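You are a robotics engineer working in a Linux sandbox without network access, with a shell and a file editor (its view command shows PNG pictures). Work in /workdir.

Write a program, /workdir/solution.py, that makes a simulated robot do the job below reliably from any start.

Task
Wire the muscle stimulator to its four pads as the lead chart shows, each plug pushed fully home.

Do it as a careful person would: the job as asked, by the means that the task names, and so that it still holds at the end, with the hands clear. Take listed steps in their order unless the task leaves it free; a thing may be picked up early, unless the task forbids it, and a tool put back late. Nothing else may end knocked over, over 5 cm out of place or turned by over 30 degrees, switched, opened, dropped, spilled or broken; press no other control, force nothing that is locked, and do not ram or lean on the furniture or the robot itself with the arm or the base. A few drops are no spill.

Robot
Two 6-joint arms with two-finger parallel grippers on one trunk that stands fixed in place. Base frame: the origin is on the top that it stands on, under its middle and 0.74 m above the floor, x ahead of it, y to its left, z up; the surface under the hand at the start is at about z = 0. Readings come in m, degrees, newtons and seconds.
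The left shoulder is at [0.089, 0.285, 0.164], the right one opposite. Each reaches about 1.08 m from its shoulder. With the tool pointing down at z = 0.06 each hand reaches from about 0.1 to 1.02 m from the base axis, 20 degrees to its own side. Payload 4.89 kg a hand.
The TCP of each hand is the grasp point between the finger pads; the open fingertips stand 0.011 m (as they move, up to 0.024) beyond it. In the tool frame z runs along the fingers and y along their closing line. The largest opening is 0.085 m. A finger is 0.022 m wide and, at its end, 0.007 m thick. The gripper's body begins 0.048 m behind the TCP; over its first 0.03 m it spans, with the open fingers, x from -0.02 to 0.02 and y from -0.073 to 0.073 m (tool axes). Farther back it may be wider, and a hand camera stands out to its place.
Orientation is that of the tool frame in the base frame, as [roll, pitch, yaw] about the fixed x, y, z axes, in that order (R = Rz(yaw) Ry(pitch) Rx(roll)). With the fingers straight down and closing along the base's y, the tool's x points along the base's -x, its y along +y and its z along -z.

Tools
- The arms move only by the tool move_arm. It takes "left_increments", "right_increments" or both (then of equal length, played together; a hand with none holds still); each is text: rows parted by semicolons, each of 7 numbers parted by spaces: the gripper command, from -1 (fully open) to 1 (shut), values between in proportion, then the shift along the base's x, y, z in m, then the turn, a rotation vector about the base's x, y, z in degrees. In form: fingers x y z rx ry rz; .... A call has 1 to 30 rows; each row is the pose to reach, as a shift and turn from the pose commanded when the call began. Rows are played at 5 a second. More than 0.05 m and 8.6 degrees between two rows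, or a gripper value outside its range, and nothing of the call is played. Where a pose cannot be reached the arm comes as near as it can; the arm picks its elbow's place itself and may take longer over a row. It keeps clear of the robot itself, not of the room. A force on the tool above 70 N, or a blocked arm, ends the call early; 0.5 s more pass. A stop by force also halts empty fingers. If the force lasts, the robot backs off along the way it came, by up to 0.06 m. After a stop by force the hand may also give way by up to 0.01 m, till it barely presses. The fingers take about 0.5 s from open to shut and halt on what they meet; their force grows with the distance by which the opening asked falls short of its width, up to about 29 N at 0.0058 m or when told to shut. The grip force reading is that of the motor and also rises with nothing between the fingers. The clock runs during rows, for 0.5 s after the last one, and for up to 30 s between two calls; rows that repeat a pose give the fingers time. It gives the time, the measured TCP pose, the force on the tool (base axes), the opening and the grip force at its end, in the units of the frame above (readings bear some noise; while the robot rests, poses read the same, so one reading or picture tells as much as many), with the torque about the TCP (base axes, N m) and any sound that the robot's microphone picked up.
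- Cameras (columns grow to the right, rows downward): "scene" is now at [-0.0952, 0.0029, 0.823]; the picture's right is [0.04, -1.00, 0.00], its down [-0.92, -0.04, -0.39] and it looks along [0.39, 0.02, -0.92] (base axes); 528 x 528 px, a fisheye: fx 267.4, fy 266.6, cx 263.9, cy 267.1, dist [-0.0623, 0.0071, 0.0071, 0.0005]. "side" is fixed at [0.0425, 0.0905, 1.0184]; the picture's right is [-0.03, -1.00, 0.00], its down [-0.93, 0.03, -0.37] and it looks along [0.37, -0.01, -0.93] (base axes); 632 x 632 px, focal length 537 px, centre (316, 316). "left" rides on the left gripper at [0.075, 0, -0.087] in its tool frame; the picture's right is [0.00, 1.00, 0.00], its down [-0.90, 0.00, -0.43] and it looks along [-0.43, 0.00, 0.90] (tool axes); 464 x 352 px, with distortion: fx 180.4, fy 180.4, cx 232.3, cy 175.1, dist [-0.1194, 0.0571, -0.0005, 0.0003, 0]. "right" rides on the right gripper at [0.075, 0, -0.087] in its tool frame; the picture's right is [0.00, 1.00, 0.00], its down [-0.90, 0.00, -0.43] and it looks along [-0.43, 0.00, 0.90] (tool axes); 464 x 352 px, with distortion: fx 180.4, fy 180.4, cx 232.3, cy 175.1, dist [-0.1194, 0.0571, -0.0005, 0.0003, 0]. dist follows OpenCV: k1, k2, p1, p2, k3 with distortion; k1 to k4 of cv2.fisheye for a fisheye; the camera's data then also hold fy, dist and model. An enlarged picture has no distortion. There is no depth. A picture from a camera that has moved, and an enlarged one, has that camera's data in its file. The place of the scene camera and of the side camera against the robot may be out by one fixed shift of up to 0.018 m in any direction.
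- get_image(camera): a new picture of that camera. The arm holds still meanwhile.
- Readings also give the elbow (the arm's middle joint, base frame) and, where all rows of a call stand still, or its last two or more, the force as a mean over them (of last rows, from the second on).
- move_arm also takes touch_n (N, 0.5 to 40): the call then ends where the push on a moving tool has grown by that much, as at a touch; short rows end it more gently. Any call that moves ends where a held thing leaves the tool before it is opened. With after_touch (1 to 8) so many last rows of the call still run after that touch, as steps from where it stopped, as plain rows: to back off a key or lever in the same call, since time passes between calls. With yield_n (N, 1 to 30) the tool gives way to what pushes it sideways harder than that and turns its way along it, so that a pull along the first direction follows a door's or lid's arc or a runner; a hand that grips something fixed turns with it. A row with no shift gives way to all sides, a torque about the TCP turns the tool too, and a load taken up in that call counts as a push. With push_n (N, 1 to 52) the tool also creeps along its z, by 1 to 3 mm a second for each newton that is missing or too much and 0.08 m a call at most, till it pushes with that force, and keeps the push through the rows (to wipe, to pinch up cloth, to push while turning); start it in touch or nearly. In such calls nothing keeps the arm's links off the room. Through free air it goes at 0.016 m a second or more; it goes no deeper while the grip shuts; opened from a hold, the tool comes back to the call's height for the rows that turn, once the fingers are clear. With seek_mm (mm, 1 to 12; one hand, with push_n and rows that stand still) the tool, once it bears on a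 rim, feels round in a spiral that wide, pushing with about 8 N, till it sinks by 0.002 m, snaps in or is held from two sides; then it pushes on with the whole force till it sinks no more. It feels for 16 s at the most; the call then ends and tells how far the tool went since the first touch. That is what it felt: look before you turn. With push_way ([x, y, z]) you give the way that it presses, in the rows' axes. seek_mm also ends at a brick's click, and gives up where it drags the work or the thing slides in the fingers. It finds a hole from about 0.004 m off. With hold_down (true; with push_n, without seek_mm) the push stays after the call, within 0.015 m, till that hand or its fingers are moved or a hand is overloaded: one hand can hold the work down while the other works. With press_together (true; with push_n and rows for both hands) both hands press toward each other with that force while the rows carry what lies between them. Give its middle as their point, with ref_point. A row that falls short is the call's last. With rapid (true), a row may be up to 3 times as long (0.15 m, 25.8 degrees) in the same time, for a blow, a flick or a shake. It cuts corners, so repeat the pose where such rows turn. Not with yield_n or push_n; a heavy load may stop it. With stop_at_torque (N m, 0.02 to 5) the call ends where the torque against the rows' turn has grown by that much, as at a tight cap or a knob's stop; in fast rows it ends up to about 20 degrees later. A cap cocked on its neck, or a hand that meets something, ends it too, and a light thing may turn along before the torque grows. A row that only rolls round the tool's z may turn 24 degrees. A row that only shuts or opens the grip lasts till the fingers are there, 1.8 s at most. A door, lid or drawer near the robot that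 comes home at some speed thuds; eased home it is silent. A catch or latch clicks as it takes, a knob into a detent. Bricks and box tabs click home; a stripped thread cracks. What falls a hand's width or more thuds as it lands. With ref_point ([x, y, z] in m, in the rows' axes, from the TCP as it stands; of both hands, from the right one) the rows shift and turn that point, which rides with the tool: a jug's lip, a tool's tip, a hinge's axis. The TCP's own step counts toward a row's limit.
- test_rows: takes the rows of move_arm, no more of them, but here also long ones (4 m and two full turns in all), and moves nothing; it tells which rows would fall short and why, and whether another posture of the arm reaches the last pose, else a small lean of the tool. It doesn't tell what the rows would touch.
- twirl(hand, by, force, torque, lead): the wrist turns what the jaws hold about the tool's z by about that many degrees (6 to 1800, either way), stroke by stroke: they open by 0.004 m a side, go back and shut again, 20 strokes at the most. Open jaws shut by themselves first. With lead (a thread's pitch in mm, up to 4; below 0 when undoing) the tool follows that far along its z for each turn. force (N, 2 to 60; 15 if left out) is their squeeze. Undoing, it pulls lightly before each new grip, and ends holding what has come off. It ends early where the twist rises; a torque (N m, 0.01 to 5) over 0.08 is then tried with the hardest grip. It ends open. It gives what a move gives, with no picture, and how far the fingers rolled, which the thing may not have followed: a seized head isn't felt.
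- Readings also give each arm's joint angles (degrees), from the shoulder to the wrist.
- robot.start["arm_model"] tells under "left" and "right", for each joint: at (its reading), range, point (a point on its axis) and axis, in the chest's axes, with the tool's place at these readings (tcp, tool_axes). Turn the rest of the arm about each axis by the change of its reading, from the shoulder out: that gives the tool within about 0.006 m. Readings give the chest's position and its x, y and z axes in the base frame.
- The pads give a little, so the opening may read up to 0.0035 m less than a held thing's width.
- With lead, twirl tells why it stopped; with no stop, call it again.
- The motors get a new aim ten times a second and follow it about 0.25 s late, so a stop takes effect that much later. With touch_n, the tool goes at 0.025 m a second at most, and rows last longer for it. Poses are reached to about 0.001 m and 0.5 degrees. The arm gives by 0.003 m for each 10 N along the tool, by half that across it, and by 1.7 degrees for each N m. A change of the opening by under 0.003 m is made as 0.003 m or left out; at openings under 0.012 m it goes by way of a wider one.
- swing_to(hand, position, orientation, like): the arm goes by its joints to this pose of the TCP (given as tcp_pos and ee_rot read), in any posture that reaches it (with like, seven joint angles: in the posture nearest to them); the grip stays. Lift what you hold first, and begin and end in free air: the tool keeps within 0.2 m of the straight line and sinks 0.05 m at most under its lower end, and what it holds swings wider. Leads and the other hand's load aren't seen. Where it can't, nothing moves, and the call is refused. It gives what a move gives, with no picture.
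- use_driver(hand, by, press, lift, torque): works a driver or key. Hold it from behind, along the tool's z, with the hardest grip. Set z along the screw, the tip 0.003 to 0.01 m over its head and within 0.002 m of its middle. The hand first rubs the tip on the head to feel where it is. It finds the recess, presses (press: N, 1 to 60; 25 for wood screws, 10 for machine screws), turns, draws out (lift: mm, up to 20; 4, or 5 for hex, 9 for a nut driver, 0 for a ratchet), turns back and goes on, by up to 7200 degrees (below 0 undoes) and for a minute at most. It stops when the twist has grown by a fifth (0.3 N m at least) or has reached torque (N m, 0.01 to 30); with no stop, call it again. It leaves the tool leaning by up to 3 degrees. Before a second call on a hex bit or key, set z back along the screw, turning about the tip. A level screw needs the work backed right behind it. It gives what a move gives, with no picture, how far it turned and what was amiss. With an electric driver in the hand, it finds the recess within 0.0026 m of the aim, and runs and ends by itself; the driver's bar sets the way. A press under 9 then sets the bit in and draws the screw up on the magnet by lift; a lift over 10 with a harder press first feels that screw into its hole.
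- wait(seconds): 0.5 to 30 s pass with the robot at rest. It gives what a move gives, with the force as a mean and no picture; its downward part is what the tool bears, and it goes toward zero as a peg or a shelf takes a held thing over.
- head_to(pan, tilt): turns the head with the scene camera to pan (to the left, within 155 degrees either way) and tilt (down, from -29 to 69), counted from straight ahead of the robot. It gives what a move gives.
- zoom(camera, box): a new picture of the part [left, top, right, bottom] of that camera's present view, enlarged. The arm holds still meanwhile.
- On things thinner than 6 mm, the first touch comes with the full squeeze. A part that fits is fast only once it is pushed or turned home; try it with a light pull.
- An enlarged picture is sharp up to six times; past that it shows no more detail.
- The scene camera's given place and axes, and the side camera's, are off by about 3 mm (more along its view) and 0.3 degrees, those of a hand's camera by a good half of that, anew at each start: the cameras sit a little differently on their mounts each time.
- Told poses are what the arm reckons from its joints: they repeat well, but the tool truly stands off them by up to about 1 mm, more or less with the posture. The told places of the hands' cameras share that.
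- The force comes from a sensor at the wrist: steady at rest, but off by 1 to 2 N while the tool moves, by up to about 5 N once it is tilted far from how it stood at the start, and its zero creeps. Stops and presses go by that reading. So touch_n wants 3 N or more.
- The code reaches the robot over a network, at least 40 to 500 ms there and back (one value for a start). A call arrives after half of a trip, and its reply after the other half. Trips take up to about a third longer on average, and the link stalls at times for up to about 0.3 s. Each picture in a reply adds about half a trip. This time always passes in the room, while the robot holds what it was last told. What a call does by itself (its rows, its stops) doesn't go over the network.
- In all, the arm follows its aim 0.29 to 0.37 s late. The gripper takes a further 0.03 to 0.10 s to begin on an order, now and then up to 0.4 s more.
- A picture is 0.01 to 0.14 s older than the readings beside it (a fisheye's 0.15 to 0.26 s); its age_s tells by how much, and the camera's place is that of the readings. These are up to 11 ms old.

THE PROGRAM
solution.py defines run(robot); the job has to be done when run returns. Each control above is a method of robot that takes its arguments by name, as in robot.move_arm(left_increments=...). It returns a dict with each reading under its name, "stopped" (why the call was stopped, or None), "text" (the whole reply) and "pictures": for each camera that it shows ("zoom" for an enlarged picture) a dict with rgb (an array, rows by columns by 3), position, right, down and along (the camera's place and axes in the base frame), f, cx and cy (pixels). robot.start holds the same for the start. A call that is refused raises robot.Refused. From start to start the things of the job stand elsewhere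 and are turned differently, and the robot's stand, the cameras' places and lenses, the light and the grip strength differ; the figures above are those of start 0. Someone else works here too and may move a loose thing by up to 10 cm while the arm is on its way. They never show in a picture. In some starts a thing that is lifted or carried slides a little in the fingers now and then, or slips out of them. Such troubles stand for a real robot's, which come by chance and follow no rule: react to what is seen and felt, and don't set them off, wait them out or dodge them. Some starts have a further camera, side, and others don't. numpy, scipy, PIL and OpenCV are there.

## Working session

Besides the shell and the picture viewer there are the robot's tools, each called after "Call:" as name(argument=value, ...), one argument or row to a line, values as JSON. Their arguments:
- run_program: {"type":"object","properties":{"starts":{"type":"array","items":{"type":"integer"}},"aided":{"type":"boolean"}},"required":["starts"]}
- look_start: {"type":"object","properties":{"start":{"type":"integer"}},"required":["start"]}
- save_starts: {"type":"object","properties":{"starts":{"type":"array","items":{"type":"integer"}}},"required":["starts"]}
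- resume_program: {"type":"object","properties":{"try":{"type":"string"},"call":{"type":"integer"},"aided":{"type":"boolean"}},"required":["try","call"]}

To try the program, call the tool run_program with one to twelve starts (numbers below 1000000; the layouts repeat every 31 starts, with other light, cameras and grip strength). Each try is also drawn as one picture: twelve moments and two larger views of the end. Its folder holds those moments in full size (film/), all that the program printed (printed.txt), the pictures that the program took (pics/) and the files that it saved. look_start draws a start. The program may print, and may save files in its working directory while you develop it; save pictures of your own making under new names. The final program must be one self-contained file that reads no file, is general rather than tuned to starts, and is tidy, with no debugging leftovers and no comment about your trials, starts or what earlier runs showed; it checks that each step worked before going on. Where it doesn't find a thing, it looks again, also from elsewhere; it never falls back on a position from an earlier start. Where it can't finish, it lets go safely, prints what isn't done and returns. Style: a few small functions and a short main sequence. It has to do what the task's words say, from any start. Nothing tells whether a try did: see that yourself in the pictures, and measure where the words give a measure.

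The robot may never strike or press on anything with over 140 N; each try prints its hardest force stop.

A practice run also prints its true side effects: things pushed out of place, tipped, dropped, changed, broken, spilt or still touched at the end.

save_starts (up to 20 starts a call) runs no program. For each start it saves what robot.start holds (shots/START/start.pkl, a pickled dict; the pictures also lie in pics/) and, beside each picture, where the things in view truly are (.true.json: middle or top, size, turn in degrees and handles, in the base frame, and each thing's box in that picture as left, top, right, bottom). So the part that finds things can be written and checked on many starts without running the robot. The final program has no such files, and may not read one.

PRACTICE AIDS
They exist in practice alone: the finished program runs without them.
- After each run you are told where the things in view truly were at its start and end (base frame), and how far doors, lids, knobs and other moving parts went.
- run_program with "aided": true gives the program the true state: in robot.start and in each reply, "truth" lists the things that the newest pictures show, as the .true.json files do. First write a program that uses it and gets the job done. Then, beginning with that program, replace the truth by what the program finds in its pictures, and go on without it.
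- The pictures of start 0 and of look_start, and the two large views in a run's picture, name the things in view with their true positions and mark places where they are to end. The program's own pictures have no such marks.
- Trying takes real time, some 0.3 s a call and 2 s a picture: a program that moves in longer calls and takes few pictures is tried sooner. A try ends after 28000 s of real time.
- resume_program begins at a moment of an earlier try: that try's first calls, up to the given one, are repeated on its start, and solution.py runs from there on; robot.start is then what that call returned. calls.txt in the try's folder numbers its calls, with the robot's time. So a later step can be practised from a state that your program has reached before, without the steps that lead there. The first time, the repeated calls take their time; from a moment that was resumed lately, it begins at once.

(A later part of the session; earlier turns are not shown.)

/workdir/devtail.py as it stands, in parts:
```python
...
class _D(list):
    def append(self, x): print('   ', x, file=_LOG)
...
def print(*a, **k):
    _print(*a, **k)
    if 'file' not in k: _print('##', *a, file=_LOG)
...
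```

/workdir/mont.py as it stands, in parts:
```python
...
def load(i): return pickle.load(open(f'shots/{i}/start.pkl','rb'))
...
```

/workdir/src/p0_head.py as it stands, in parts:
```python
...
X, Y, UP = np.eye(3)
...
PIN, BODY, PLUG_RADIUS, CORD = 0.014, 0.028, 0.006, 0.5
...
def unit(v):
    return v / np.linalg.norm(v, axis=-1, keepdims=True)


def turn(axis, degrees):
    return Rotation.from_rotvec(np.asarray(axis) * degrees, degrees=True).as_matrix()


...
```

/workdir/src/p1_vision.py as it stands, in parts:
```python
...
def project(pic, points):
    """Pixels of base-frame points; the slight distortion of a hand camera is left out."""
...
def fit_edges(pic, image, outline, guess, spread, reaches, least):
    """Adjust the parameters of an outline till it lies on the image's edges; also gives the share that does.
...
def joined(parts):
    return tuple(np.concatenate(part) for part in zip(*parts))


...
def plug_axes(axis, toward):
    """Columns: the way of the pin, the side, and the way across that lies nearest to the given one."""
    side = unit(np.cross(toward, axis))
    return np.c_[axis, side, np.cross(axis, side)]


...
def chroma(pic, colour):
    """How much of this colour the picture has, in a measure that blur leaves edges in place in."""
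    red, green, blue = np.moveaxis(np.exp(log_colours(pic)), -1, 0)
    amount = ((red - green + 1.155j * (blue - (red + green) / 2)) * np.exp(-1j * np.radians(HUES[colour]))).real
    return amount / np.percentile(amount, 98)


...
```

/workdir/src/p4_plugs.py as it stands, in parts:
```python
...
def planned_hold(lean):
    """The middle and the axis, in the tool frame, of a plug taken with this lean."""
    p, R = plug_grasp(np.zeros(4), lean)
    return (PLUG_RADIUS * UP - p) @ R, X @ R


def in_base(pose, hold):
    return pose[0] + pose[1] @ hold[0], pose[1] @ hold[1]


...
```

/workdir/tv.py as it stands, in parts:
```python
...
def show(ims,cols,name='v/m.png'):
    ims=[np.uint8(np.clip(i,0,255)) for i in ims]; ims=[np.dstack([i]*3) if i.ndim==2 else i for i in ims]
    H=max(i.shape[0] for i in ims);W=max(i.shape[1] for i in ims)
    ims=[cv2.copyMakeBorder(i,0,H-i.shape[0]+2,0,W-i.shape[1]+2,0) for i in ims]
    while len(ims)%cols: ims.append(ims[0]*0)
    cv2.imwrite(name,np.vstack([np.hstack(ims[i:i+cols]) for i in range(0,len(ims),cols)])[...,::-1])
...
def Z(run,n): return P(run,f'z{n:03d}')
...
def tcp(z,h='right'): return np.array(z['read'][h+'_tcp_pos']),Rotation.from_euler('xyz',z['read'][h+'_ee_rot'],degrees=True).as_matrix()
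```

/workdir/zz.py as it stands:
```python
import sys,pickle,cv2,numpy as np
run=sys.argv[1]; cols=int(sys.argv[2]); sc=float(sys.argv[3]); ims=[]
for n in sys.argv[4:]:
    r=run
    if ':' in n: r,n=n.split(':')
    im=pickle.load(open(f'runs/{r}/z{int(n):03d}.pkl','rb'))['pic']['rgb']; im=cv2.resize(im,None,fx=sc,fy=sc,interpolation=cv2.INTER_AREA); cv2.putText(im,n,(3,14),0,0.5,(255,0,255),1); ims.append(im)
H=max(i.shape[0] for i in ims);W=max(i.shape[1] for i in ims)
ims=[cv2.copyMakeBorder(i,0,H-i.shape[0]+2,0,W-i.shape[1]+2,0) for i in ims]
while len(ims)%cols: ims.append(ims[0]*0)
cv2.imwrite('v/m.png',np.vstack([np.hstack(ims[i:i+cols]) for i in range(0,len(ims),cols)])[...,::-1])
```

```bash
cd /workdir; grep -v "^[0-9]" runs/018_start11/log.txt | cut -c1-200 | grep -v "'pad', np\|'output', np" | tail -32; grep "z1[0-9][0-9]" runs/018_start11/log.txt | tail -12; python - <<'E'
import pickle,glob
fs=sorted(glob.glob('runs/018_start11/z*.pkl'))
for f in fs[-3:]:
    z=pickle.load(open(f,'rb')); print(f,z['who'])
    for t in z['truth'] or []: print('   ',{k:v for k,v in t.items() if k!='box'})
E
ls runs/018_start11 | grep -v "^z" ; du -sh runs; df -h . | tail -1
```

```text
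    [1890.5, 1830.2]
    ('work', 'green', 'pad', (array([  0.33  ,  -0.1325,   0.    , 260.    ]), 48))
    ('plug', np.float64(1.0), array([-1.1067,  0.9481, -3.0861,  0.803 , -0.015 ]))
    ('hold', array([-0.0058, -0.    ,  0.0252]), array([ 0.6691, -0.    ,  0.7431]))
    ('plug', np.float64(0.71), array([ 0.3193,  0.0025, -0.0532, -0.0004, -0.1422]))
    ('flat', np.float64(0.7), array([ 0.2583,  0.1548, -0.002 , -3.5929, -0.0895, -0.3133]))
    ('flat', np.float64(0.67), array([ 0.2582,  0.1545, -0.0014, -3.5958, -0.002 , -0.1383]))
    ('plug', np.float64(0.67), array([-1.0683, -0.0284, -0.0951, -0.    , -0.2302]))
    ('peck', 'green', 'pad', (0, 0), 4.0, (array([-0.0063,  0.0018,  0.0247]), array([ 0.6691, -0.    ,  0.7431])))
    ('pushed', 14.3, np.float64(-13.1))
    ('resid', array([ 0.2947, -0.0515,  0.8076]))
    786.9
    [1890.5, 1830.2]
    ('work', 'green', 'output', (array([  0.2835,   0.019 ,   0.    , 250.    ]), 7))
    ('plug', np.float64(0.98), array([ 0.8228,  0.2946, -0.9174,  0.2974, -0.0619]))
    ('hold', array([ 0.007 , -0.    ,  0.0211]), array([ 0.9921, -0.    ,  0.1253]))
    ('plug', np.float64(0.8), array([-0.1293, -0.0457, -0.1676,  0.0008, -0.2081]))
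    ('flat', np.float64(0.99), array([ 0.3464,  0.3874, -0.0025,  2.1506, -0.0266, -0.0301]))
    ('flat', np.float64(1.0), array([ 0.3459,  0.3871, -0.0027,  2.1183, -0.13  , -0.1145]))
    ('plug', np.float64(0.53), array([-0.7741,  0.2086, -0.2088, -0.0001, -0.3567]))
    ('peck', 'green', 'output', (0, 0), 0.1, (array([0.0061, 0.0019, 0.0209]), array([ 0.9921, -0.    ,  0.1253])))
    ('peck', 'green', 'output', (0, 1.6), 2.3, (array([0.0061, 0.0019, 0.0209]), array([ 0.9921, -0.    ,  0.1253])))
    ('peck', 'green', 'output', (0, -1.6), 2.4, (array([0.0061, 0.0019, 0.0209]), array([ 0.9921, -0.    ,  0.1253])))
    ('flat', np.float64(1.0), array([ 0.3474,  0.3875, -0.0027,  2.8919, -0.1549, -0.1343]))
    ('plug', np.float64(0.67), array([ 0.0935,  0.0616, -0.2966,  0.    , -0.2114]))
    ('peck', 'green', 'output', (0, 0.8), 1.4, (array([0.0062, 0.0015, 0.021 ]), array([ 0.9921, -0.    ,  0.1253])))
    ('peck', 'green', 'output', (0, 3.2), 1.3, (array([0.0062, 0.0015, 0.021 ]), array([ 0.9921, -0.    ,  0.1253])))
    ('peck', 'green', 'output', (0, -3.2), 4.8, (array([0.0062, 0.0015, 0.021 ]), array([ 0.9921, -0.    ,  0.1253])))
    ('pushed', 16.2, np.float64(-10.293988115640694))
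    ('resid', array([ 2.2379,  1.9394, -3.1404]))
    794.0
## [('red', {'output', 'pad'}), ('blue', {'output', 'pad'}), ('yellow', {'output', 'pad'}), ('green', {'output', 'pad'})]
326 z133 look<look_over<survey scene real 1159
327 z134 look<run<run scene real 1163
328 z135 look<run<run scene real 1164
331 z136 look<sight<pick_plug right real 1169
334 z137 look<pick_plug<wire_end right real 1172
337 z138 look<check_hold<pick_plug right real 1179
340 z139 look<carry<wire_end right real 1193
342 z140 look<find_hole<wire_end right real 1198
343 z141 look<check_hold<find_hole right real 1199
352 z142 look<find_hole<wire_end right real 1243
353 z143 look<check_hold<find_hole right real 1244
362 z144 look<wire_end<work right real 1288
runs/018_start11/z142.pkl look<find_hole<wire_end
    {'name': 'red lead', 'centre': [0.231, 0.304, 0.029], 'corners': [[0.226, 0.201, 0.068], [0.245, 0.448, 0.034], [0.229, 0.446, 0.029], [0.226, 0.201, 0.068]], 'top_z': 0.086}
    {'name': 'red plug', 'centre': [0.269, 0.45, 0.035], 'size': [0.012, 0.012, 0.052], 'yaw': 96.0, 'tilt': 92, 'foot_top_z': [0.027, 0.043]}
    {'name': 'red plug', 'centre': [0.227, 0.201, 0.04], 'size': [0.012, 0.012, 0.052], 'yaw': -25.0, 'tilt': 0, 'foot_top_z': [0.014, 0.066]}
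    {'name': 'blue lead', 'centre': [0.284, 0.283, 0.077], 'corners': [[0.294, 0.107, 0.081], [0.295, 0.107, 0.068], [0.25, 0.406, 0.035], [0.224, 0.408, 0.02]], 'top_z': 0.119}
    {'name': 'blue plug', 'centre': [0.295, 0.107, 0.04], 'size': [0.012, 0.012, 0.052], 'yaw': 40.0, 'tilt': 0, 'foot_top_z': [0.014, 0.066]}
    {'name': 'blue plug', 'centre': [0.274, 0.407, 0.036], 'size': [0.012, 0.012, 0.052], 'yaw': 94.0, 'tilt': 91, 'foot_top_z': [0.028, 0.044]}
    {'name': 'yellow lead', 'centre': [0.251, 0.232, 0.048], 'corners': [[0.221, 0.111, 0.064], [0.245, 0.128, 0.104], [0.252, 0.363, 0.036], [0.216, 0.359, 0.018]], 'top_z': 0.111}
    {'name': 'yellow plug', 'centre': [0.276, 0.364, 0.036], 'size': [0.012, 0.012, 0.052], 'yaw': -95.0, 'tilt': 91, 'foot_top_z': [0.029, 0.042]}
    {'name': 'yellow plug', 'centre': [0.221, 0.111, 0.04], 'size': [0.012, 0.012, 0.052], 'yaw': 135.0, 'tilt': 0, 'foot_top_z': [0.014, 0.066]}
    {'name': 'green lead', 'centre': [0.314, 0.261, 0.07], 'corners': [[0.3, 0.197, 0.064], [0.332, 0.228, 0.084], [0.261, 0.332, 0.082], [0.249, 0.333, 0.099]], 'top_z': 0.11}
    {'name': 'green plug', 'centre': [0.293, 0.321, 0.103], 'size': [0.012, 0.012, 0.052], 'yaw': -38.0, 'tilt': 82, 'foot_top_z': [0.093, 0.114]}
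    {'name': 'green plug', 'centre': [0.3, 0.197, 0.04], 'size': [0.012, 0.012, 0.052], 'yaw': -142.0, 'tilt': 0, 'foot_top_z': [0.014, 0.066]}
    {'name': 'muscle stimulator', 'centre': [0.347, 0.389, 0.037], 'size': [0.2, 0.11, 0.074], 'yaw': -87.0, 'tilt': 0, 'foot_top_z': [0.0, 0.074]}
    {'name': 'pad board', 'centre': [0.261, 0.154, 0.014], 'size': [0.22, 0.15, 0.028], 'yaw': -94.0, 'tilt': 0, 'foot_top_z': [0.0, 0.028]}
    {'name': 'lead chart', 'centre': [0.575, 0.189, 0.089], 'size': [0.3, 0.128, 0.179], 'yaw': -85.0, 'tilt': 0, 'foot_top_z': [0.0, 0.179]}
runs/018_start11/z143.pkl look<check_hold<find_hole
    {'name': 'red lead', 'centre': [0.231, 0.304, 0.029], 'corners': [[0.226, 0.201, 0.068], [0.245, 0.448, 0.034], [0.229, 0.446, 0.029], [0.226, 0.201, 0.068]], 'top_z': 0.086}
    {'name': 'red plug', 'centre': [0.269, 0.45, 0.035], 'size': [0.012, 0.012, 0.052], 'yaw': 96.0, 'tilt': 92, 'foot_top_z': [0.027, 0.043]}
    {'name': 'red plug', 'centre': [0.227, 0.201, 0.04], 'size': [0.012, 0.012, 0.052], 'yaw': -25.0, 'tilt': 0, 'foot_top_z': [0.014, 0.066]}
    {'name': 'blue lead', 'centre': [0.284, 0.283, 0.077], 'corners': [[0.294, 0.107, 0.081], [0.295, 0.107, 0.068], [0.25, 0.406, 0.035], [0.224, 0.408, 0.02]], 'top_z': 0.119}
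    {'name': 'blue plug', 'centre': [0.295, 0.107, 0.04], 'size': [0.012, 0.012, 0.052], 'yaw': 40.0, 'tilt': 0, 'foot_top_z': [0.014, 0.066]}
    {'name': 'blue plug', 'centre': [0.274, 0.407, 0.036], 'size': [0.012, 0.012, 0.052], 'yaw': 94.0, 'tilt': 91, 'foot_top_z': [0.028, 0.044]}
    {'name': 'yellow lead', 'centre': [0.251, 0.232, 0.048], 'corners': [[0.221, 0.111, 0.064], [0.245, 0.128, 0.104], [0.252, 0.363, 0.036], [0.216, 0.359, 0.018]], 'top_z': 0.111}
    {'name': 'yellow plug', 'centre': [0.276, 0.364, 0.036], 'size': [0.012, 0.012, 0.052], 'yaw': -95.0, 'tilt': 91, 'foot_top_z': [0.029, 0.042]}
    {'name': 'yellow plug', 'centre': [0.221, 0.111, 0.04], 'size': [0.012, 0.012, 0.052], 'yaw': 135.0, 'tilt': 0, 'foot_top_z': [0.014, 0.066]}
    {'name': 'green lead', 'centre': [0.314, 0.261, 0.07], 'corners': [[0.3, 0.197, 0.064], [0.332, 0.228, 0.084], [0.261, 0.332, 0.082], [0.249, 0.333, 0.099]], 'top_z': 0.11}
    {'name': 'green plug', 'centre': [0.293, 0.321, 0.103], 'size': [0.012, 0.012, 0.052], 'yaw': -38.0, 'tilt': 82, 'foot_top_z': [0.093, 0.114]}
    {'name': 'green plug', 'centre': [0.3, 0.197, 0.04], 'size': [0.012, 0.012, 0.052], 'yaw': -142.0, 'tilt': 0, 'foot_top_z': [0.014, 0.066]}
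    {'name': 'muscle stimulator', 'centre': [0.347, 0.389, 0.037], 'size': [0.2, 0.11, 0.074], 'yaw': -87.0, 'tilt': 0, 'foot_top_z': [0.0, 0.074]}
    {'name': 'pad board', 'centre': [0.261, 0.154, 0.014], 'size': [0.22, 0.15, 0.028], 'yaw': -94.0, 'tilt': 0, 'foot_top_z': [0.0, 0.028]}
    {'name': 'lead chart', 'centre': [0.575, 0.189, 0.089], 'size': [0.3, 0.128, 0.179], 'yaw': -85.0, 'tilt': 0, 'foot_top_z': [0.0, 0.179]}
runs/018_start11/z144.pkl look<wire_end<work
    {'name': 'red lead', 'centre': [0.233, 0.3, 0.028], 'corners': [[0.226, 0.201, 0.068], [0.248, 0.444, 0.034], [0.233, 0.44, 0.029], [0.226, 0.201, 0.068]], 'top_z': 0.086}
    {'name': 'red plug', 'centre': [0.272, 0.447, 0.035], 'size': [0.012, 0.012, 0.052], 'yaw': 99.0, 'tilt': 92, 'foot_top_z': [0.027, 0.043]}
    {'name': 'red plug', 'centre': [0.227, 0.201, 0.04], 'size': [0.012, 0.012, 0.052], 'yaw': -25.0, 'tilt': 0, 'foot_top_z': [0.014, 0.066]}
    {'name': 'blue lead', 'centre': [0.29, 0.281, 0.077], 'corners': [[0.294, 0.107, 0.081], [0.295, 0.107, 0.068], [0.255, 0.402, 0.035], [0.229, 0.402, 0.02]], 'top_z': 0.118}
    {'name': 'blue plug', 'centre': [0.295, 0.107, 0.04], 'size': [0.012, 0.012, 0.052], 'yaw': 40.0, 'tilt': 0, 'foot_top_z': [0.014, 0.066]}
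    {'name': 'blue plug', 'centre': [0.279, 0.404, 0.036], 'size': [0.012, 0.012, 0.052], 'yaw': 97.0, 'tilt': 91, 'foot_top_z': [0.028, 0.044]}
    {'name': 'yellow lead', 'centre': [0.254, 0.227, 0.047], 'corners': [[0.221, 0.111, 0.064], [0.245, 0.127, 0.104], [0.26, 0.358, 0.036], [0.224, 0.354, 0.019]], 'top_z': 0.112}
    {'name': 'yellow plug', 'centre': [0.284, 0.361, 0.036], 'size': [0.012, 0.012, 0.052], 'yaw': -88.0, 'tilt': 90, 'foot_top_z': [0.029, 0.042]}
    {'name': 'yellow plug', 'centre': [0.221, 0.111, 0.04], 'size': [0.012, 0.012, 0.052], 'yaw': 135.0, 'tilt': 0, 'foot_top_z': [0.014, 0.066]}
    {'name': 'green lead', 'centre': [0.312, 0.264, 0.058], 'corners': [[0.3, 0.197, 0.064], [0.341, 0.237, 0.018], [0.263, 0.324, 0.021], [0.243, 0.324, 0.039]], 'top_z': 0.098}
    {'name': 'green plug', 'centre': [0.286, 0.318, 0.039], 'size': [0.012, 0.012, 0.052], 'yaw': -40.0, 'tilt': 83, 'foot_top_z': [0.029, 0.049]}
    {'name': 'green plug', 'centre': [0.3, 0.197, 0.04], 'size': [0.012, 0.012, 0.052], 'yaw': -141.0, 'tilt': 0, 'foot_top_z': [0.014, 0.066]}
    {'name': 'muscle stimulator', 'centre': [0.354, 0.39, 0.037], 'size': [0.2, 0.11, 0.074], 'yaw': -84.0, 'tilt': 0, 'foot_top_z': [0.0, 0.074]}
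    {'name': 'pad board', 'centre': [0.261, 0.154, 0.014], 'size': [0.22, 0.15, 0.028], 'yaw': -94.0, 'tilt': 0, 'foot_top_z': [0.0, 0.028]}
    {'name': 'lead chart', 'centre': [0.575, 0.189, 0.089], 'size': [0.3, 0.128, 0.179], 'yaw': -85.0, 'tilt': 0, 'foot_top_z': [0.0, 0.179]}
calls.txt
film
film.png
log.txt
pics
printed.txt
solution.py
449M	runs
/dev/vda        252G  1.9G   80G   3% /
```

```bash
cd /workdir; cat > held.py <<'E'
import sys,pickle,glob,numpy as np
from scipy.spatial.transform import Rotation
run=sys.argv[1]
for f in sorted(glob.glob(f'runs/{run}/z*.pkl')):
    z=pickle.load(open(f,'rb'))
    if z['cam']!='right' or 'move_lead' in z['who'] or not z['truth']: continue
    p=np.array(z['read']['right_tcp_pos']);R=Rotation.from_euler('xyz',z['read']['right_ee_rot'],degrees=True).as_matrix()
    pl=[t for t in z['truth'] if t['name'].endswith('plug')]
    if not pl or 'sight' in z['who']: continue
    t=min(pl,key=lambda t:np.linalg.norm(np.array(t['centre'])-p))
    print(f[-8:-4],z['who'][5:].ljust(24),t['name'][:3],'tilt',t['tilt'],t['foot_top_z'],'in tool',((np.array(t['centre'])-p)@R*1e3).round(1),'F',z['read']['right_wrist_force'],z['read']['right_width'],z['read']['right_finger_force'])
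E
python held.py 018_start11; python zz.py 018_start11 3 0.9 134 135 139 140 141 144
```

```text
z010 pick_plug<wire_end       red tilt 90 [0.0, 0.012] in tool [-2.6 -1.8 23.5] F [1.7, 1.2, 1.4] 0.0259 0.0
z011 check_hold<pick_plug     red tilt 90 [0.08, 0.093] in tool [-2.3  0.2 23.4] F [2.5, 0.9, 1.2] 0.0119 24.6
z012 carry<wire_end           red tilt 1 [0.159, 0.211] in tool [-2.8  0.2 23.1] F [2.2, -1.2, 0.3] 0.0119 24.8
z013 find_hole<wire_end       red tilt 1 [0.068, 0.12] in tool [-2.6 -0.1 22.9] F [2.6, -1.8, -0.1] 0.0119 25.1
z014 check_hold<find_hole     red tilt 1 [0.068, 0.12] in tool [-2.6 -0.1 22.9] F [2.6, -1.8, -0.1] 0.0119 25.1
z015 wire_end<work            red tilt 0 [0.014, 0.066] in tool [-2.7 -0.1 23. ] F [2.7, -1.6, -0.2] 0.0119 24.8
z021 pick_plug<wire_end       red tilt 87 [-0.002, 0.015] in tool [ 9.5 -1.7 19.5] F [0.5, 0.5, 1.0] 0.0255 0.0
z022 check_hold<pick_plug     red tilt 87 [0.078, 0.095] in tool [ 9.8  0.4 19.9] F [1.3, 0.3, 0.0] 0.0119 24.7
z023 carry<wire_end           red tilt 87 [0.161, 0.18] in tool [ 9.5  0.  20.2] F [3.1, -2.4, 0.0] 0.0115 25.0
z024 find_hole<wire_end       red tilt 87 [0.098, 0.117] in tool [ 9.3  0.1 20.4] F [2.8, -2.1, 0.1] 0.0115 24.5
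z025 check_hold<find_hole     red tilt 87 [0.098, 0.116] in tool [ 9.3  0.1 20.4] F [2.8, -2.1, 0.1] 0.0115 24.5
z026 wire_end<work            red tilt 87 [0.03, 0.048] in tool [ 9.8  0.3 19.7] F [-0.9, -0.7, 0.4] 0.0115 25.1
z041 pick_plug<wire_end       blu tilt 90 [0.0, 0.012] in tool [-3.5 -1.3 23.6] F [1.9, 0.6, 1.9] 0.0255 0.0
z042 check_hold<pick_plug     blu tilt 90 [0.08, 0.093] in tool [-2.8 -0.2 24.4] F [1.7, 1.9, 1.3] 0.0119 24.9
z043 carry<wire_end           blu tilt 0 [0.16, 0.212] in tool [-3.4  0.5 24.5] F [2.8, -0.7, 1.7] 0.0119 24.6
z044 find_hole<wire_end       blu tilt 0 [0.069, 0.121] in tool [-3.8  0.4 23.9] F [2.9, 0.0, 1.7] 0.0119 25.1
z045 check_hold<find_hole     blu tilt 0 [0.069, 0.121] in tool [-3.8  0.4 23.9] F [2.9, 0.0, 1.7] 0.0119 25.1
z046 wire_end<work            blu tilt 1 [0.014, 0.066] in tool [-4.   0.1 24. ] F [3.0, -0.2, 2.1] 0.0119 24.7
z053 pick_plug<wire_end       blu tilt 90 [-0.001, 0.013] in tool [ 8.6 -0.2 20.1] F [1.4, 1.0, 0.8] 0.0259 0.0
z054 check_hold<pick_plug     blu tilt 91 [0.078, 0.093] in tool [ 8.4  0.1 19.9] F [1.5, 0.7, 0.1] 0.0119 24.9
z055 carry<wire_end           blu tilt 91 [0.162, 0.179] in tool [ 8.  -0.2 20.2] F [0.9, 0.0, -0.3] 0.0115 24.6
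z056 find_hole<wire_end       blu tilt 91 [0.099, 0.116] in tool [ 8.3  0.2 20.2] F [0.7, -0.4, 0.6] 0.0115 24.6
z057 check_hold<find_hole     blu tilt 91 [0.099, 0.116] in tool [ 8.1  0.5 21.2] F [0.7, -0.4, 0.6] 0.0115 24.6
z058 wire_end<work            blu tilt 90 [0.029, 0.046] in tool [ 8.4 -0.3 20.1] F [-2.0, 0.3, 0.4] 0.0115 25.1
z073 pick_plug<wire_end       yel tilt 90 [0.0, 0.012] in tool [-4.1 -1.4 23.3] F [3.3, 1.6, 1.8] 0.0255 0.2
z074 check_hold<pick_plug     yel tilt 90 [0.08, 0.092] in tool [-4.2 -0.1 22.8] F [3.2, -0.1, 0.3] 0.0119 24.9
z075 carry<wire_end           yel tilt 1 [0.16, 0.212] in tool [-5.   0.3 23.2] F [1.6, -0.9, -1.6] 0.0119 24.2
z076 find_hole<wire_end       yel tilt 1 [0.067, 0.119] in tool [-4.3  0.  23.5] F [1.3, -1.4, -0.9] 0.0119 24.5
z077 check_hold<find_hole     yel tilt 1 [0.067, 0.119] in tool [-3.8  0.7 23. ] F [1.3, -1.4, -0.9] 0.0119 24.5
z078 wire_end<work            yel tilt 0 [0.014, 0.066] in tool [-4.4 -0.2 22.9] F [2.5, -0.2, 0.1] 0.0119 24.6
z085 pick_plug<wire_end       yel tilt 90 [0.0, 0.012] in tool [ 8.8 -1.1 20.3] F [0.2, 0.4, 0.2] 0.0255 0.0
z086 check_hold<pick_plug     yel tilt 91 [0.08, 0.093] in tool [ 8.6  0.5 20.7] F [0.1, 0.8, -0.8] 0.0119 24.8
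z087 carry<wire_end           yel tilt 90 [0.164, 0.178] in tool [ 7.8 -0.2 20.3] F [0.6, -0.3, -0.3] 0.0119 24.9
z088 find_hole<wire_end       yel tilt 90 [0.101, 0.114] in tool [ 8.3 -0.2 20. ] F [0.9, -0.7, -0.2] 0.0119 24.9
z089 check_hold<find_hole     yel tilt 90 [0.101, 0.114] in tool [ 8.3 -0.2 20. ] F [0.9, -0.7, -0.2] 0.0119 24.9
z090 wire_end<work            yel tilt 89 [0.03, 0.044] in tool [ 8.3 -0.4 20.7] F [-1.6, -0.7, 0.2] 0.0119 25.3
z125 pick_plug<wire_end       gre tilt 90 [0.0, 0.013] in tool [-4.1 -2.4 22.5] F [1.0, 3.3, -0.4] 0.0262 0.1
z126 check_hold<pick_plug     gre tilt 91 [0.079, 0.093] in tool [-3.5  0.  23. ] F [0.4, 2.8, -1.3] 0.0119 24.9
z127 carry<wire_end           gre tilt 1 [0.161, 0.213] in tool [-4.   0.5 23.5] F [3.4, -0.4, 0.9] 0.0119 24.5
z128 find_hole<wire_end       gre tilt 1 [0.069, 0.121] in tool [-4.3  0.2 22.9] F [2.9, -0.1, 2.2] 0.0119 25.1
z129 check_hold<find_hole     gre tilt 1 [0.069, 0.121] in tool [-4.3  0.2 22.9] F [2.9, -0.1, 2.2] 0.0119 25.1
z130 wire_end<work            gre tilt 1 [0.014, 0.066] in tool [-4.4  0.4 23.4] F [2.7, 0.2, 2.4] 0.0119 24.9
z137 pick_plug<wire_end       gre tilt 82 [-0.003, 0.018] in tool [ 9.3 -1.3 18.4] F [0.3, 0.6, 0.2] 0.0259 0.1
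z138 check_hold<pick_plug     gre tilt 82 [0.077, 0.097] in tool [ 9.5  0.5 19.2] F [-0.2, 0.2, -0.9] 0.0115 24.8
z139 carry<wire_end           gre tilt 82 [0.158, 0.178] in tool [ 8.6  0.3 19.1] F [0.5, 0.1, -0.8] 0.0115 24.8
z140 find_hole<wire_end       gre tilt 82 [0.093, 0.114] in tool [ 8.4 -0.4 19.3] F [1.0, 0.3, -0.4] 0.0115 24.9
z141 check_hold<find_hole     gre tilt 82 [0.093, 0.114] in tool [ 8.4 -0.4 19.3] F [1.0, 0.3, -0.4] 0.0115 24.9
z142 find_hole<wire_end       gre tilt 82 [0.093, 0.114] in tool [ 9.1  0.3 19.5] F [0.6, 0.8, -0.9] 0.0115 25.2
z143 check_hold<find_hole     gre tilt 82 [0.093, 0.114] in tool [ 9.1  0.3 19.5] F [0.6, 0.8, -0.9] 0.0115 25.2
z144 wire_end<work            gre tilt 83 [0.029, 0.049] in tool [ 8.5 -0.  18.8] F [-3.7, 1.5, 0.4] 0.0115 24.8
```

View /workdir/v/m.png

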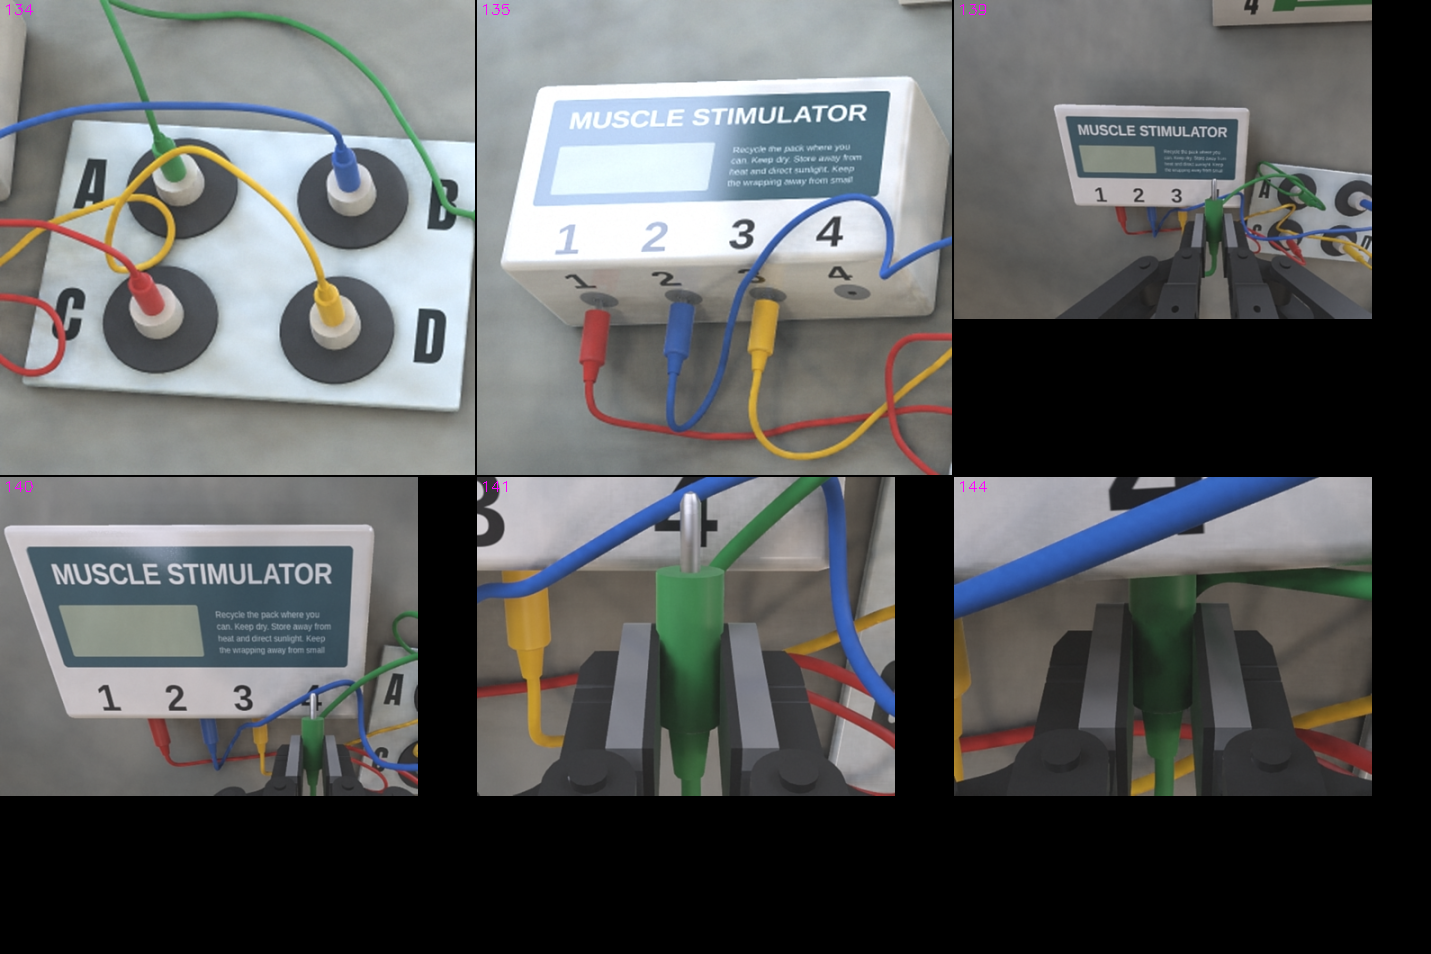

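```bash
cd /workdir; cat > /tmp/a.py <<'E'
from tv import *
ims=[]
for n in (10,21,41,53,85,137):
    im=Z('018_start11',n)['pic']['rgb']; ims.append(cv2.resize(im[:,130:330],None,fx=2,fy=2,interpolation=cv2.INTER_CUBIC))
show(ims,3)
E
PYTHONPATH=. python /tmp/a.py
```

```text
Traceback (most recent call last):
  File "/tmp/a.py", line 1, in <module>
    from tv import *
  File "/workdir/tv.py", line 2, in <module>
    exec(''.join(open(f).read() for f in sorted(glob.glob('src/p[0-8]*.py'))))
    ~~~~^^^^^^^^^^^^^^^^^^^^^^^^^^^^^^^^^^^^^^^^^^^^^^^^^^^^^^^^^^^^^^^^^^^^^^
  File "<string>", line 11, in <module>
ModuleNotFoundError: No module named 'cv2'
```

View /workdir/v/m.png

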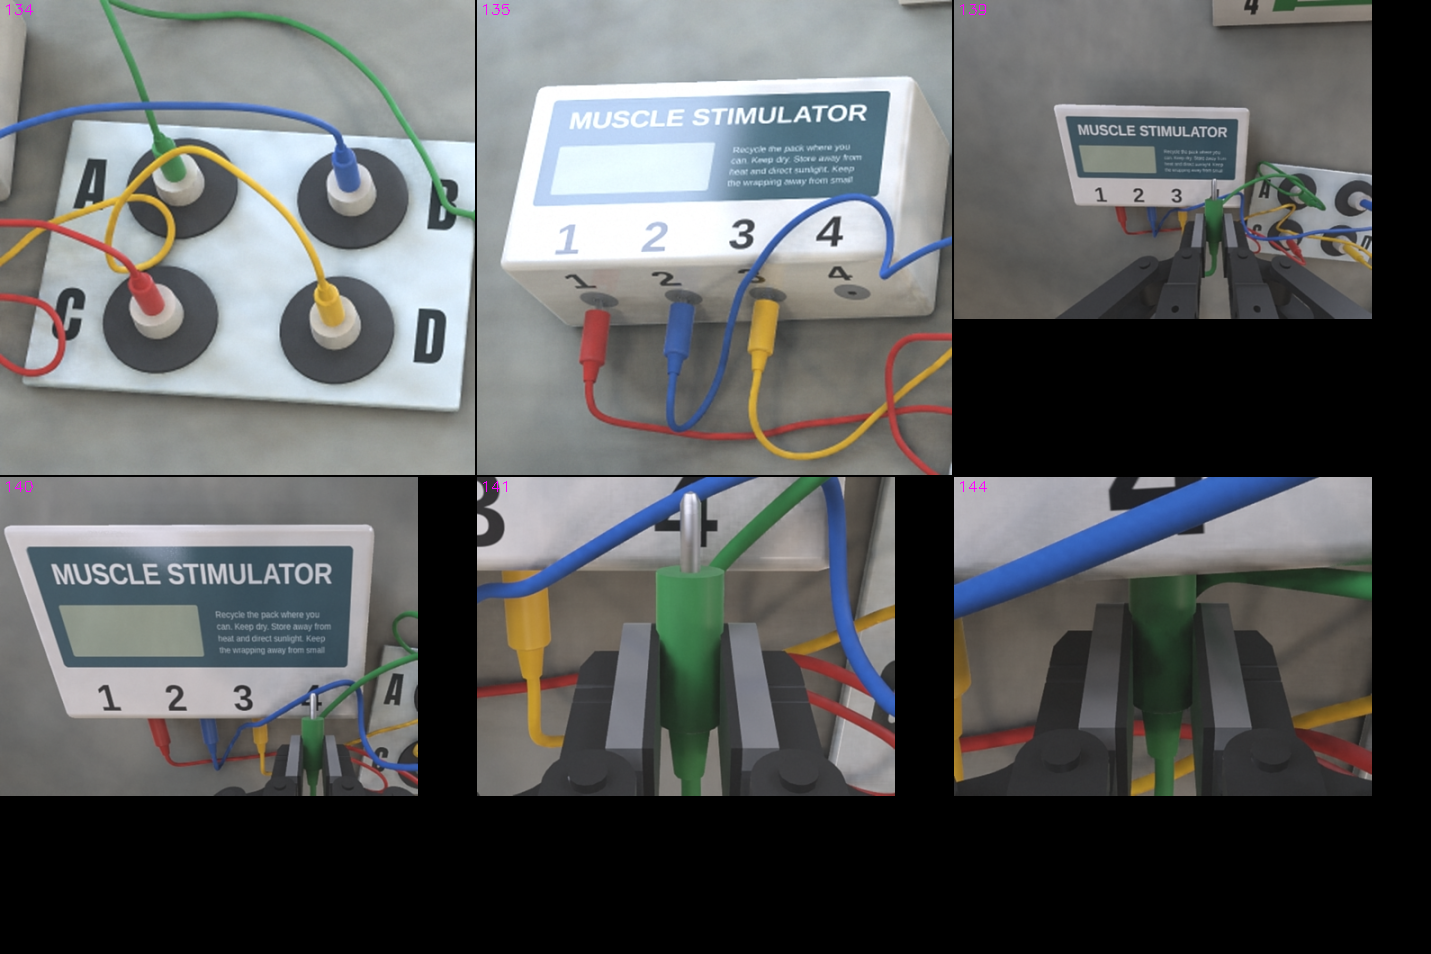

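```bash
cd /workdir; python - < /tmp/a.py && echo ok
```

```text
ok
```

View /workdir/v/m.png

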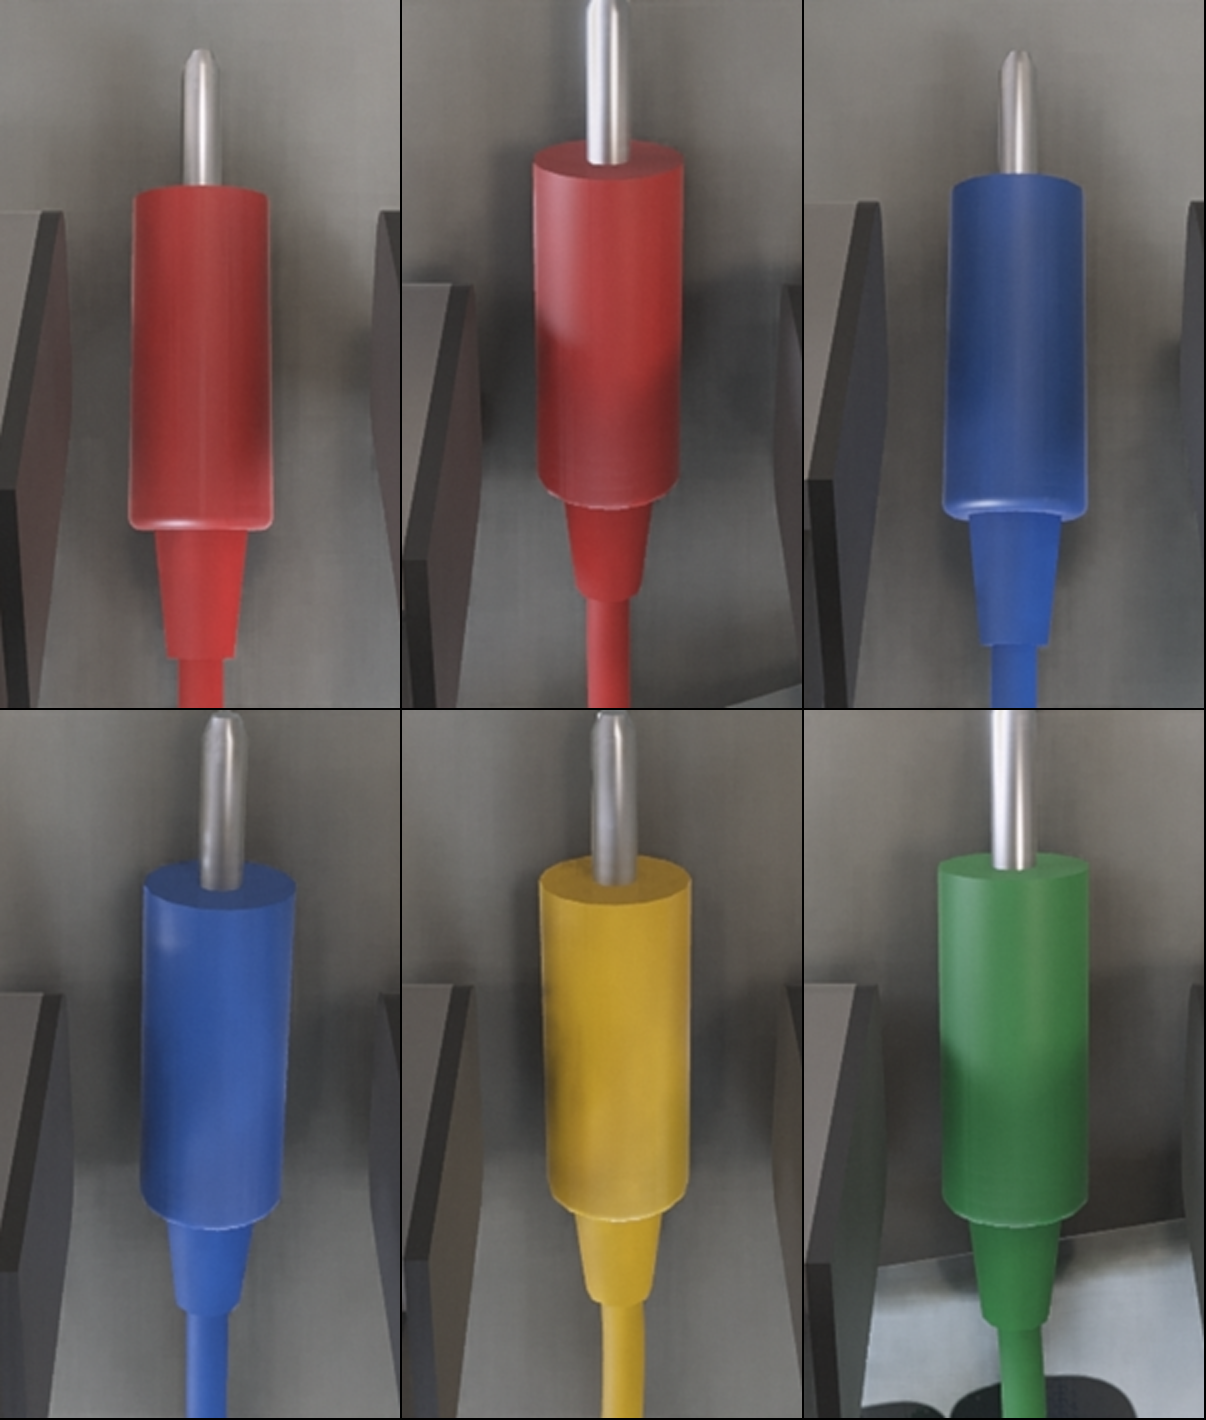

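```bash
cd /workdir; cat > pm.py <<'E'
from tv import *
import sys
SH=dict(fillet=0.001,r1=0.004,r2=0.003,L=0.028,sl=0.01)
def plug_edges(eye, middle, axis, swell):
    _, side, facing = plug_axes(axis, eye - middle).T
    h=BODY/2; rear=h-SH['L']
    sides=np.vstack([np.c_[np.linspace(h-0.001,rear+0.002,16),np.full(16,PLUG_RADIUS),np.zeros(16)],
        np.linspace([rear,SH['r1'],0],[rear-SH['sl'],SH['r2'],0],12)[5:-1]+[0,0,(SH['r1']-SH['r2'])/SH['sl']]])
    s,r,taper=sides.T
    cos=(r+taper*((eye-middle)@axis-s))/((eye-middle)@facing)
    parts=[]
    for hand in (side,-side):
        out=np.outer(cos,facing)+np.outer(np.sqrt(1-cos**2),hand)
        parts.append((middle+np.outer(s,axis)+(r+swell)[:,None]*out,np.stack([-out,0*out+axis],1)))
        for way,s0,rho,angles in ((axis,h,0,range(26,66,3)),(-axis,rear,SH['fillet'],range(52,74,2))):
            half = -facing if (eye - middle - s0*axis) @ way > 0 else facing
            c, sn = np.cos(np.radians(angles))[:, None], np.sin(np.radians(angles))[:, None]
            core=middle+s0*axis-rho*way+(PLUG_RADIUS-rho)*(c*half+sn*hand)
            along=c*hand-sn*half
            n=unit(np.cross(along,eye-core)); n*=np.sign(n@way)[:,None]
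            parts.append((core+(rho+swell)*n,np.stack([-n,along],1)))
    return joined(parts)
def fit2(pic,colour,middle,axis,spread,swell=0.0001):
    axes=plug_axes(axis,pic['position']-middle)
    def pose(p): return middle+axes@p[:3], turn(axes[:,1:]@p[3:5],1)@axis
    f,share=fit_edges(pic,chroma(pic,colour),lambda p:plug_edges(pic['position'],*pose(p),p[5]),np.zeros(6),np.r_[spread,swell],(24,10,4,3),0.02)
    return pose(f),f,share
def cases(run):
    for f in sorted(glob.glob(f'runs/{run}/z*.pkl')):
        z=pickle.load(open(f,'rb'))
        if z['cam']!='right' or not z['truth'] or not z['who'].startswith(('look<pick_plug','look<check_hold')): continue
        p,R=tcp(z); t=min([t for t in z['truth'] if t['name'].endswith('plug')],key=lambda t:np.linalg.norm(np.array(t['centre'])-p))
        yield int(f[-7:-4]),z,t
if __name__=='__main__':
    for a in sys.argv[2:]: k,v=a.split('='); SH[k]=float(v)
    ims=[]
    for n,z,t in cases(sys.argv[1]):
        p,R=tcp(z); pic=z['pic']; table='pick_plug<wire' in z['who']
        if table: lean=np.degrees(np.arccos(-R[2,2])); hold=planned_hold(lean); ax0=hold[1]
        mid,ax=in_base((p,R),hold)
        (m,a),f,share=fit2(pic,t['name'][:-5],mid,ax,(0.003,0.003,0.003,5,3))
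        at=a@R; pitch=np.degrees(np.arctan2(at[2],at[0])-np.arctan2(ax0[2],ax0[0]))
        if table: hold=((m-p)@R*[1,0,1]+[0,0.0015,0],unit(at*[1,0,1])); tilt=90-t['tilt']; tip0=None
        tip=(m+0.028*a-p)@R; 
        if table: tip0=tip
        d=(m+0.002*a-t['centre'])@R*1e3
        print(n,'TABLE' if table else '     ',t['name'][:3],f'lean {lean:.0f} share {share:.2f} pitch {pitch:.1f} true {tilt} swell {f[5]*1e3:.3f} centre err',d[[0,2]],'tip change',((tip-tip0)@plug_axes(ax0,UP)*1e3)[[0,2]])
        if table:
            im=cv2.resize(pic['rgb'],None,fx=2,fy=2,interpolation=cv2.INTER_CUBIC)
            for q in project(pic,plug_edges(pic['position'],m,a,f[5])[0]): cv2.circle(im,tuple(np.int32((q*2+0.5)*16)),16,(0,255,255),-1,8,4)
            ims.append(im[100:,300:640])
    show(ims,4)
E
python pm.py 018_start11
```

```text
10 TABLE red lean 42 share 0.94 pitch 0.5 true 0 swell -0.137 centre err [-0.5  1.7] tip change [0. 0.]
11       red lean 42 share 0.74 pitch 0.6 true 0 swell -0.278 centre err [0.1 0.7] tip change [-0.1 -1.4]
14       red lean 42 share 0.76 pitch -0.9 true 0 swell 0.213 centre err [-2.5  4.8] tip change [0.2 2.5]
21 TABLE red lean 7 share 1.00 pitch 1.1 true 3 swell -0.143 centre err [0.8 1.6] tip change [0. 0.]
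22       red lean 7 share 0.77 pitch 1.4 true 3 swell -0.173 centre err [0.8 1.7] tip change [0.3 0.6]
25       red lean 7 share 0.74 pitch 1.1 true 3 swell -0.158 centre err [0.  1.4] tip change [-0.8  0.8]
41 TABLE blu lean 48 share 0.91 pitch 0.6 true 0 swell -0.070 centre err [-0.2  2.6] tip change [0. 0.]
42       blu lean 48 share 0.71 pitch 0.7 true 0 swell -0.254 centre err [0.4 0.9] tip change [ 0.2 -1.6]
45       blu lean 48 share 0.73 pitch 0.6 true 0 swell -0.236 centre err [0.7 1. ] tip change [-0.5 -1.3]
53 TABLE blu lean 7 share 1.00 pitch -2.1 true 0 swell -0.191 centre err [0.9 0.7] tip change [0. 0.]
54       blu lean 7 share 0.74 pitch -2.6 true 0 swell -0.151 centre err [-0.1  2.4] tip change [-1.1  1.4]
57       blu lean 7 share 0.63 pitch -3.3 true 0 swell -0.102 centre err [-0.4  1.6] tip change [-1.6  1.7]
73 TABLE yel lean 48 share 0.96 pitch 0.2 true 0 swell -0.170 centre err [-0.1  1.3] tip change [0. 0.]
74       yel lean 48 share 0.70 pitch 0.6 true 0 swell -0.357 centre err [0.7 0.8] tip change [-0.3 -1. ]
77       yel lean 48 share 0.74 pitch -4.2 true 0 swell -0.083 centre err [-1.7  3.9] tip change [0.7 0.5]
85 TABLE yel lean 7 share 1.00 pitch -1.0 true 0 swell -0.137 centre err [-0.5  1.5] tip change [0. 0.]
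86       yel lean 7 share 0.71 pitch -2.1 true 0 swell -0.090 centre err [-0.6  2.3] tip change [-0.2  0.8]
89       yel lean 7 share 0.73 pitch -2.6 true 0 swell -0.088 centre err [-0.7  2.8] tip change [-0.6  0.3]
125 TABLE gre lean 48 share 0.98 pitch -0.2 true 0 swell -0.124 centre err [0.7 2.6] tip change [0. 0.]
126       gre lean 48 share 0.73 pitch -0.6 true 0 swell -0.252 centre err [0.7 1.7] tip change [ 0.2 -0.9]
129       gre lean 48 share 0.70 pitch -0.6 true 0 swell -0.212 centre err [0.4 1.6] tip change [-0.8 -0.2]
137 TABLE gre lean 7 share 0.98 pitch 6.4 true 8 swell -0.141 centre err [0.5 1.8] tip change [0. 0.]
138       gre lean 7 share 0.73 pitch 6.7 true 8 swell -0.141 centre err [-0.4  2.1] tip change [-0.5  1.3]
141       gre lean 7 share 0.60 pitch 4.5 true 8 swell -0.113 centre err [-0.4  2.5] tip change [-1.5  0.9]
143       gre lean 7 share 0.69 pitch 6.6 true 8 swell -0.163 centre err [-0.7  1.8] tip change [-1.2  1.4]
```

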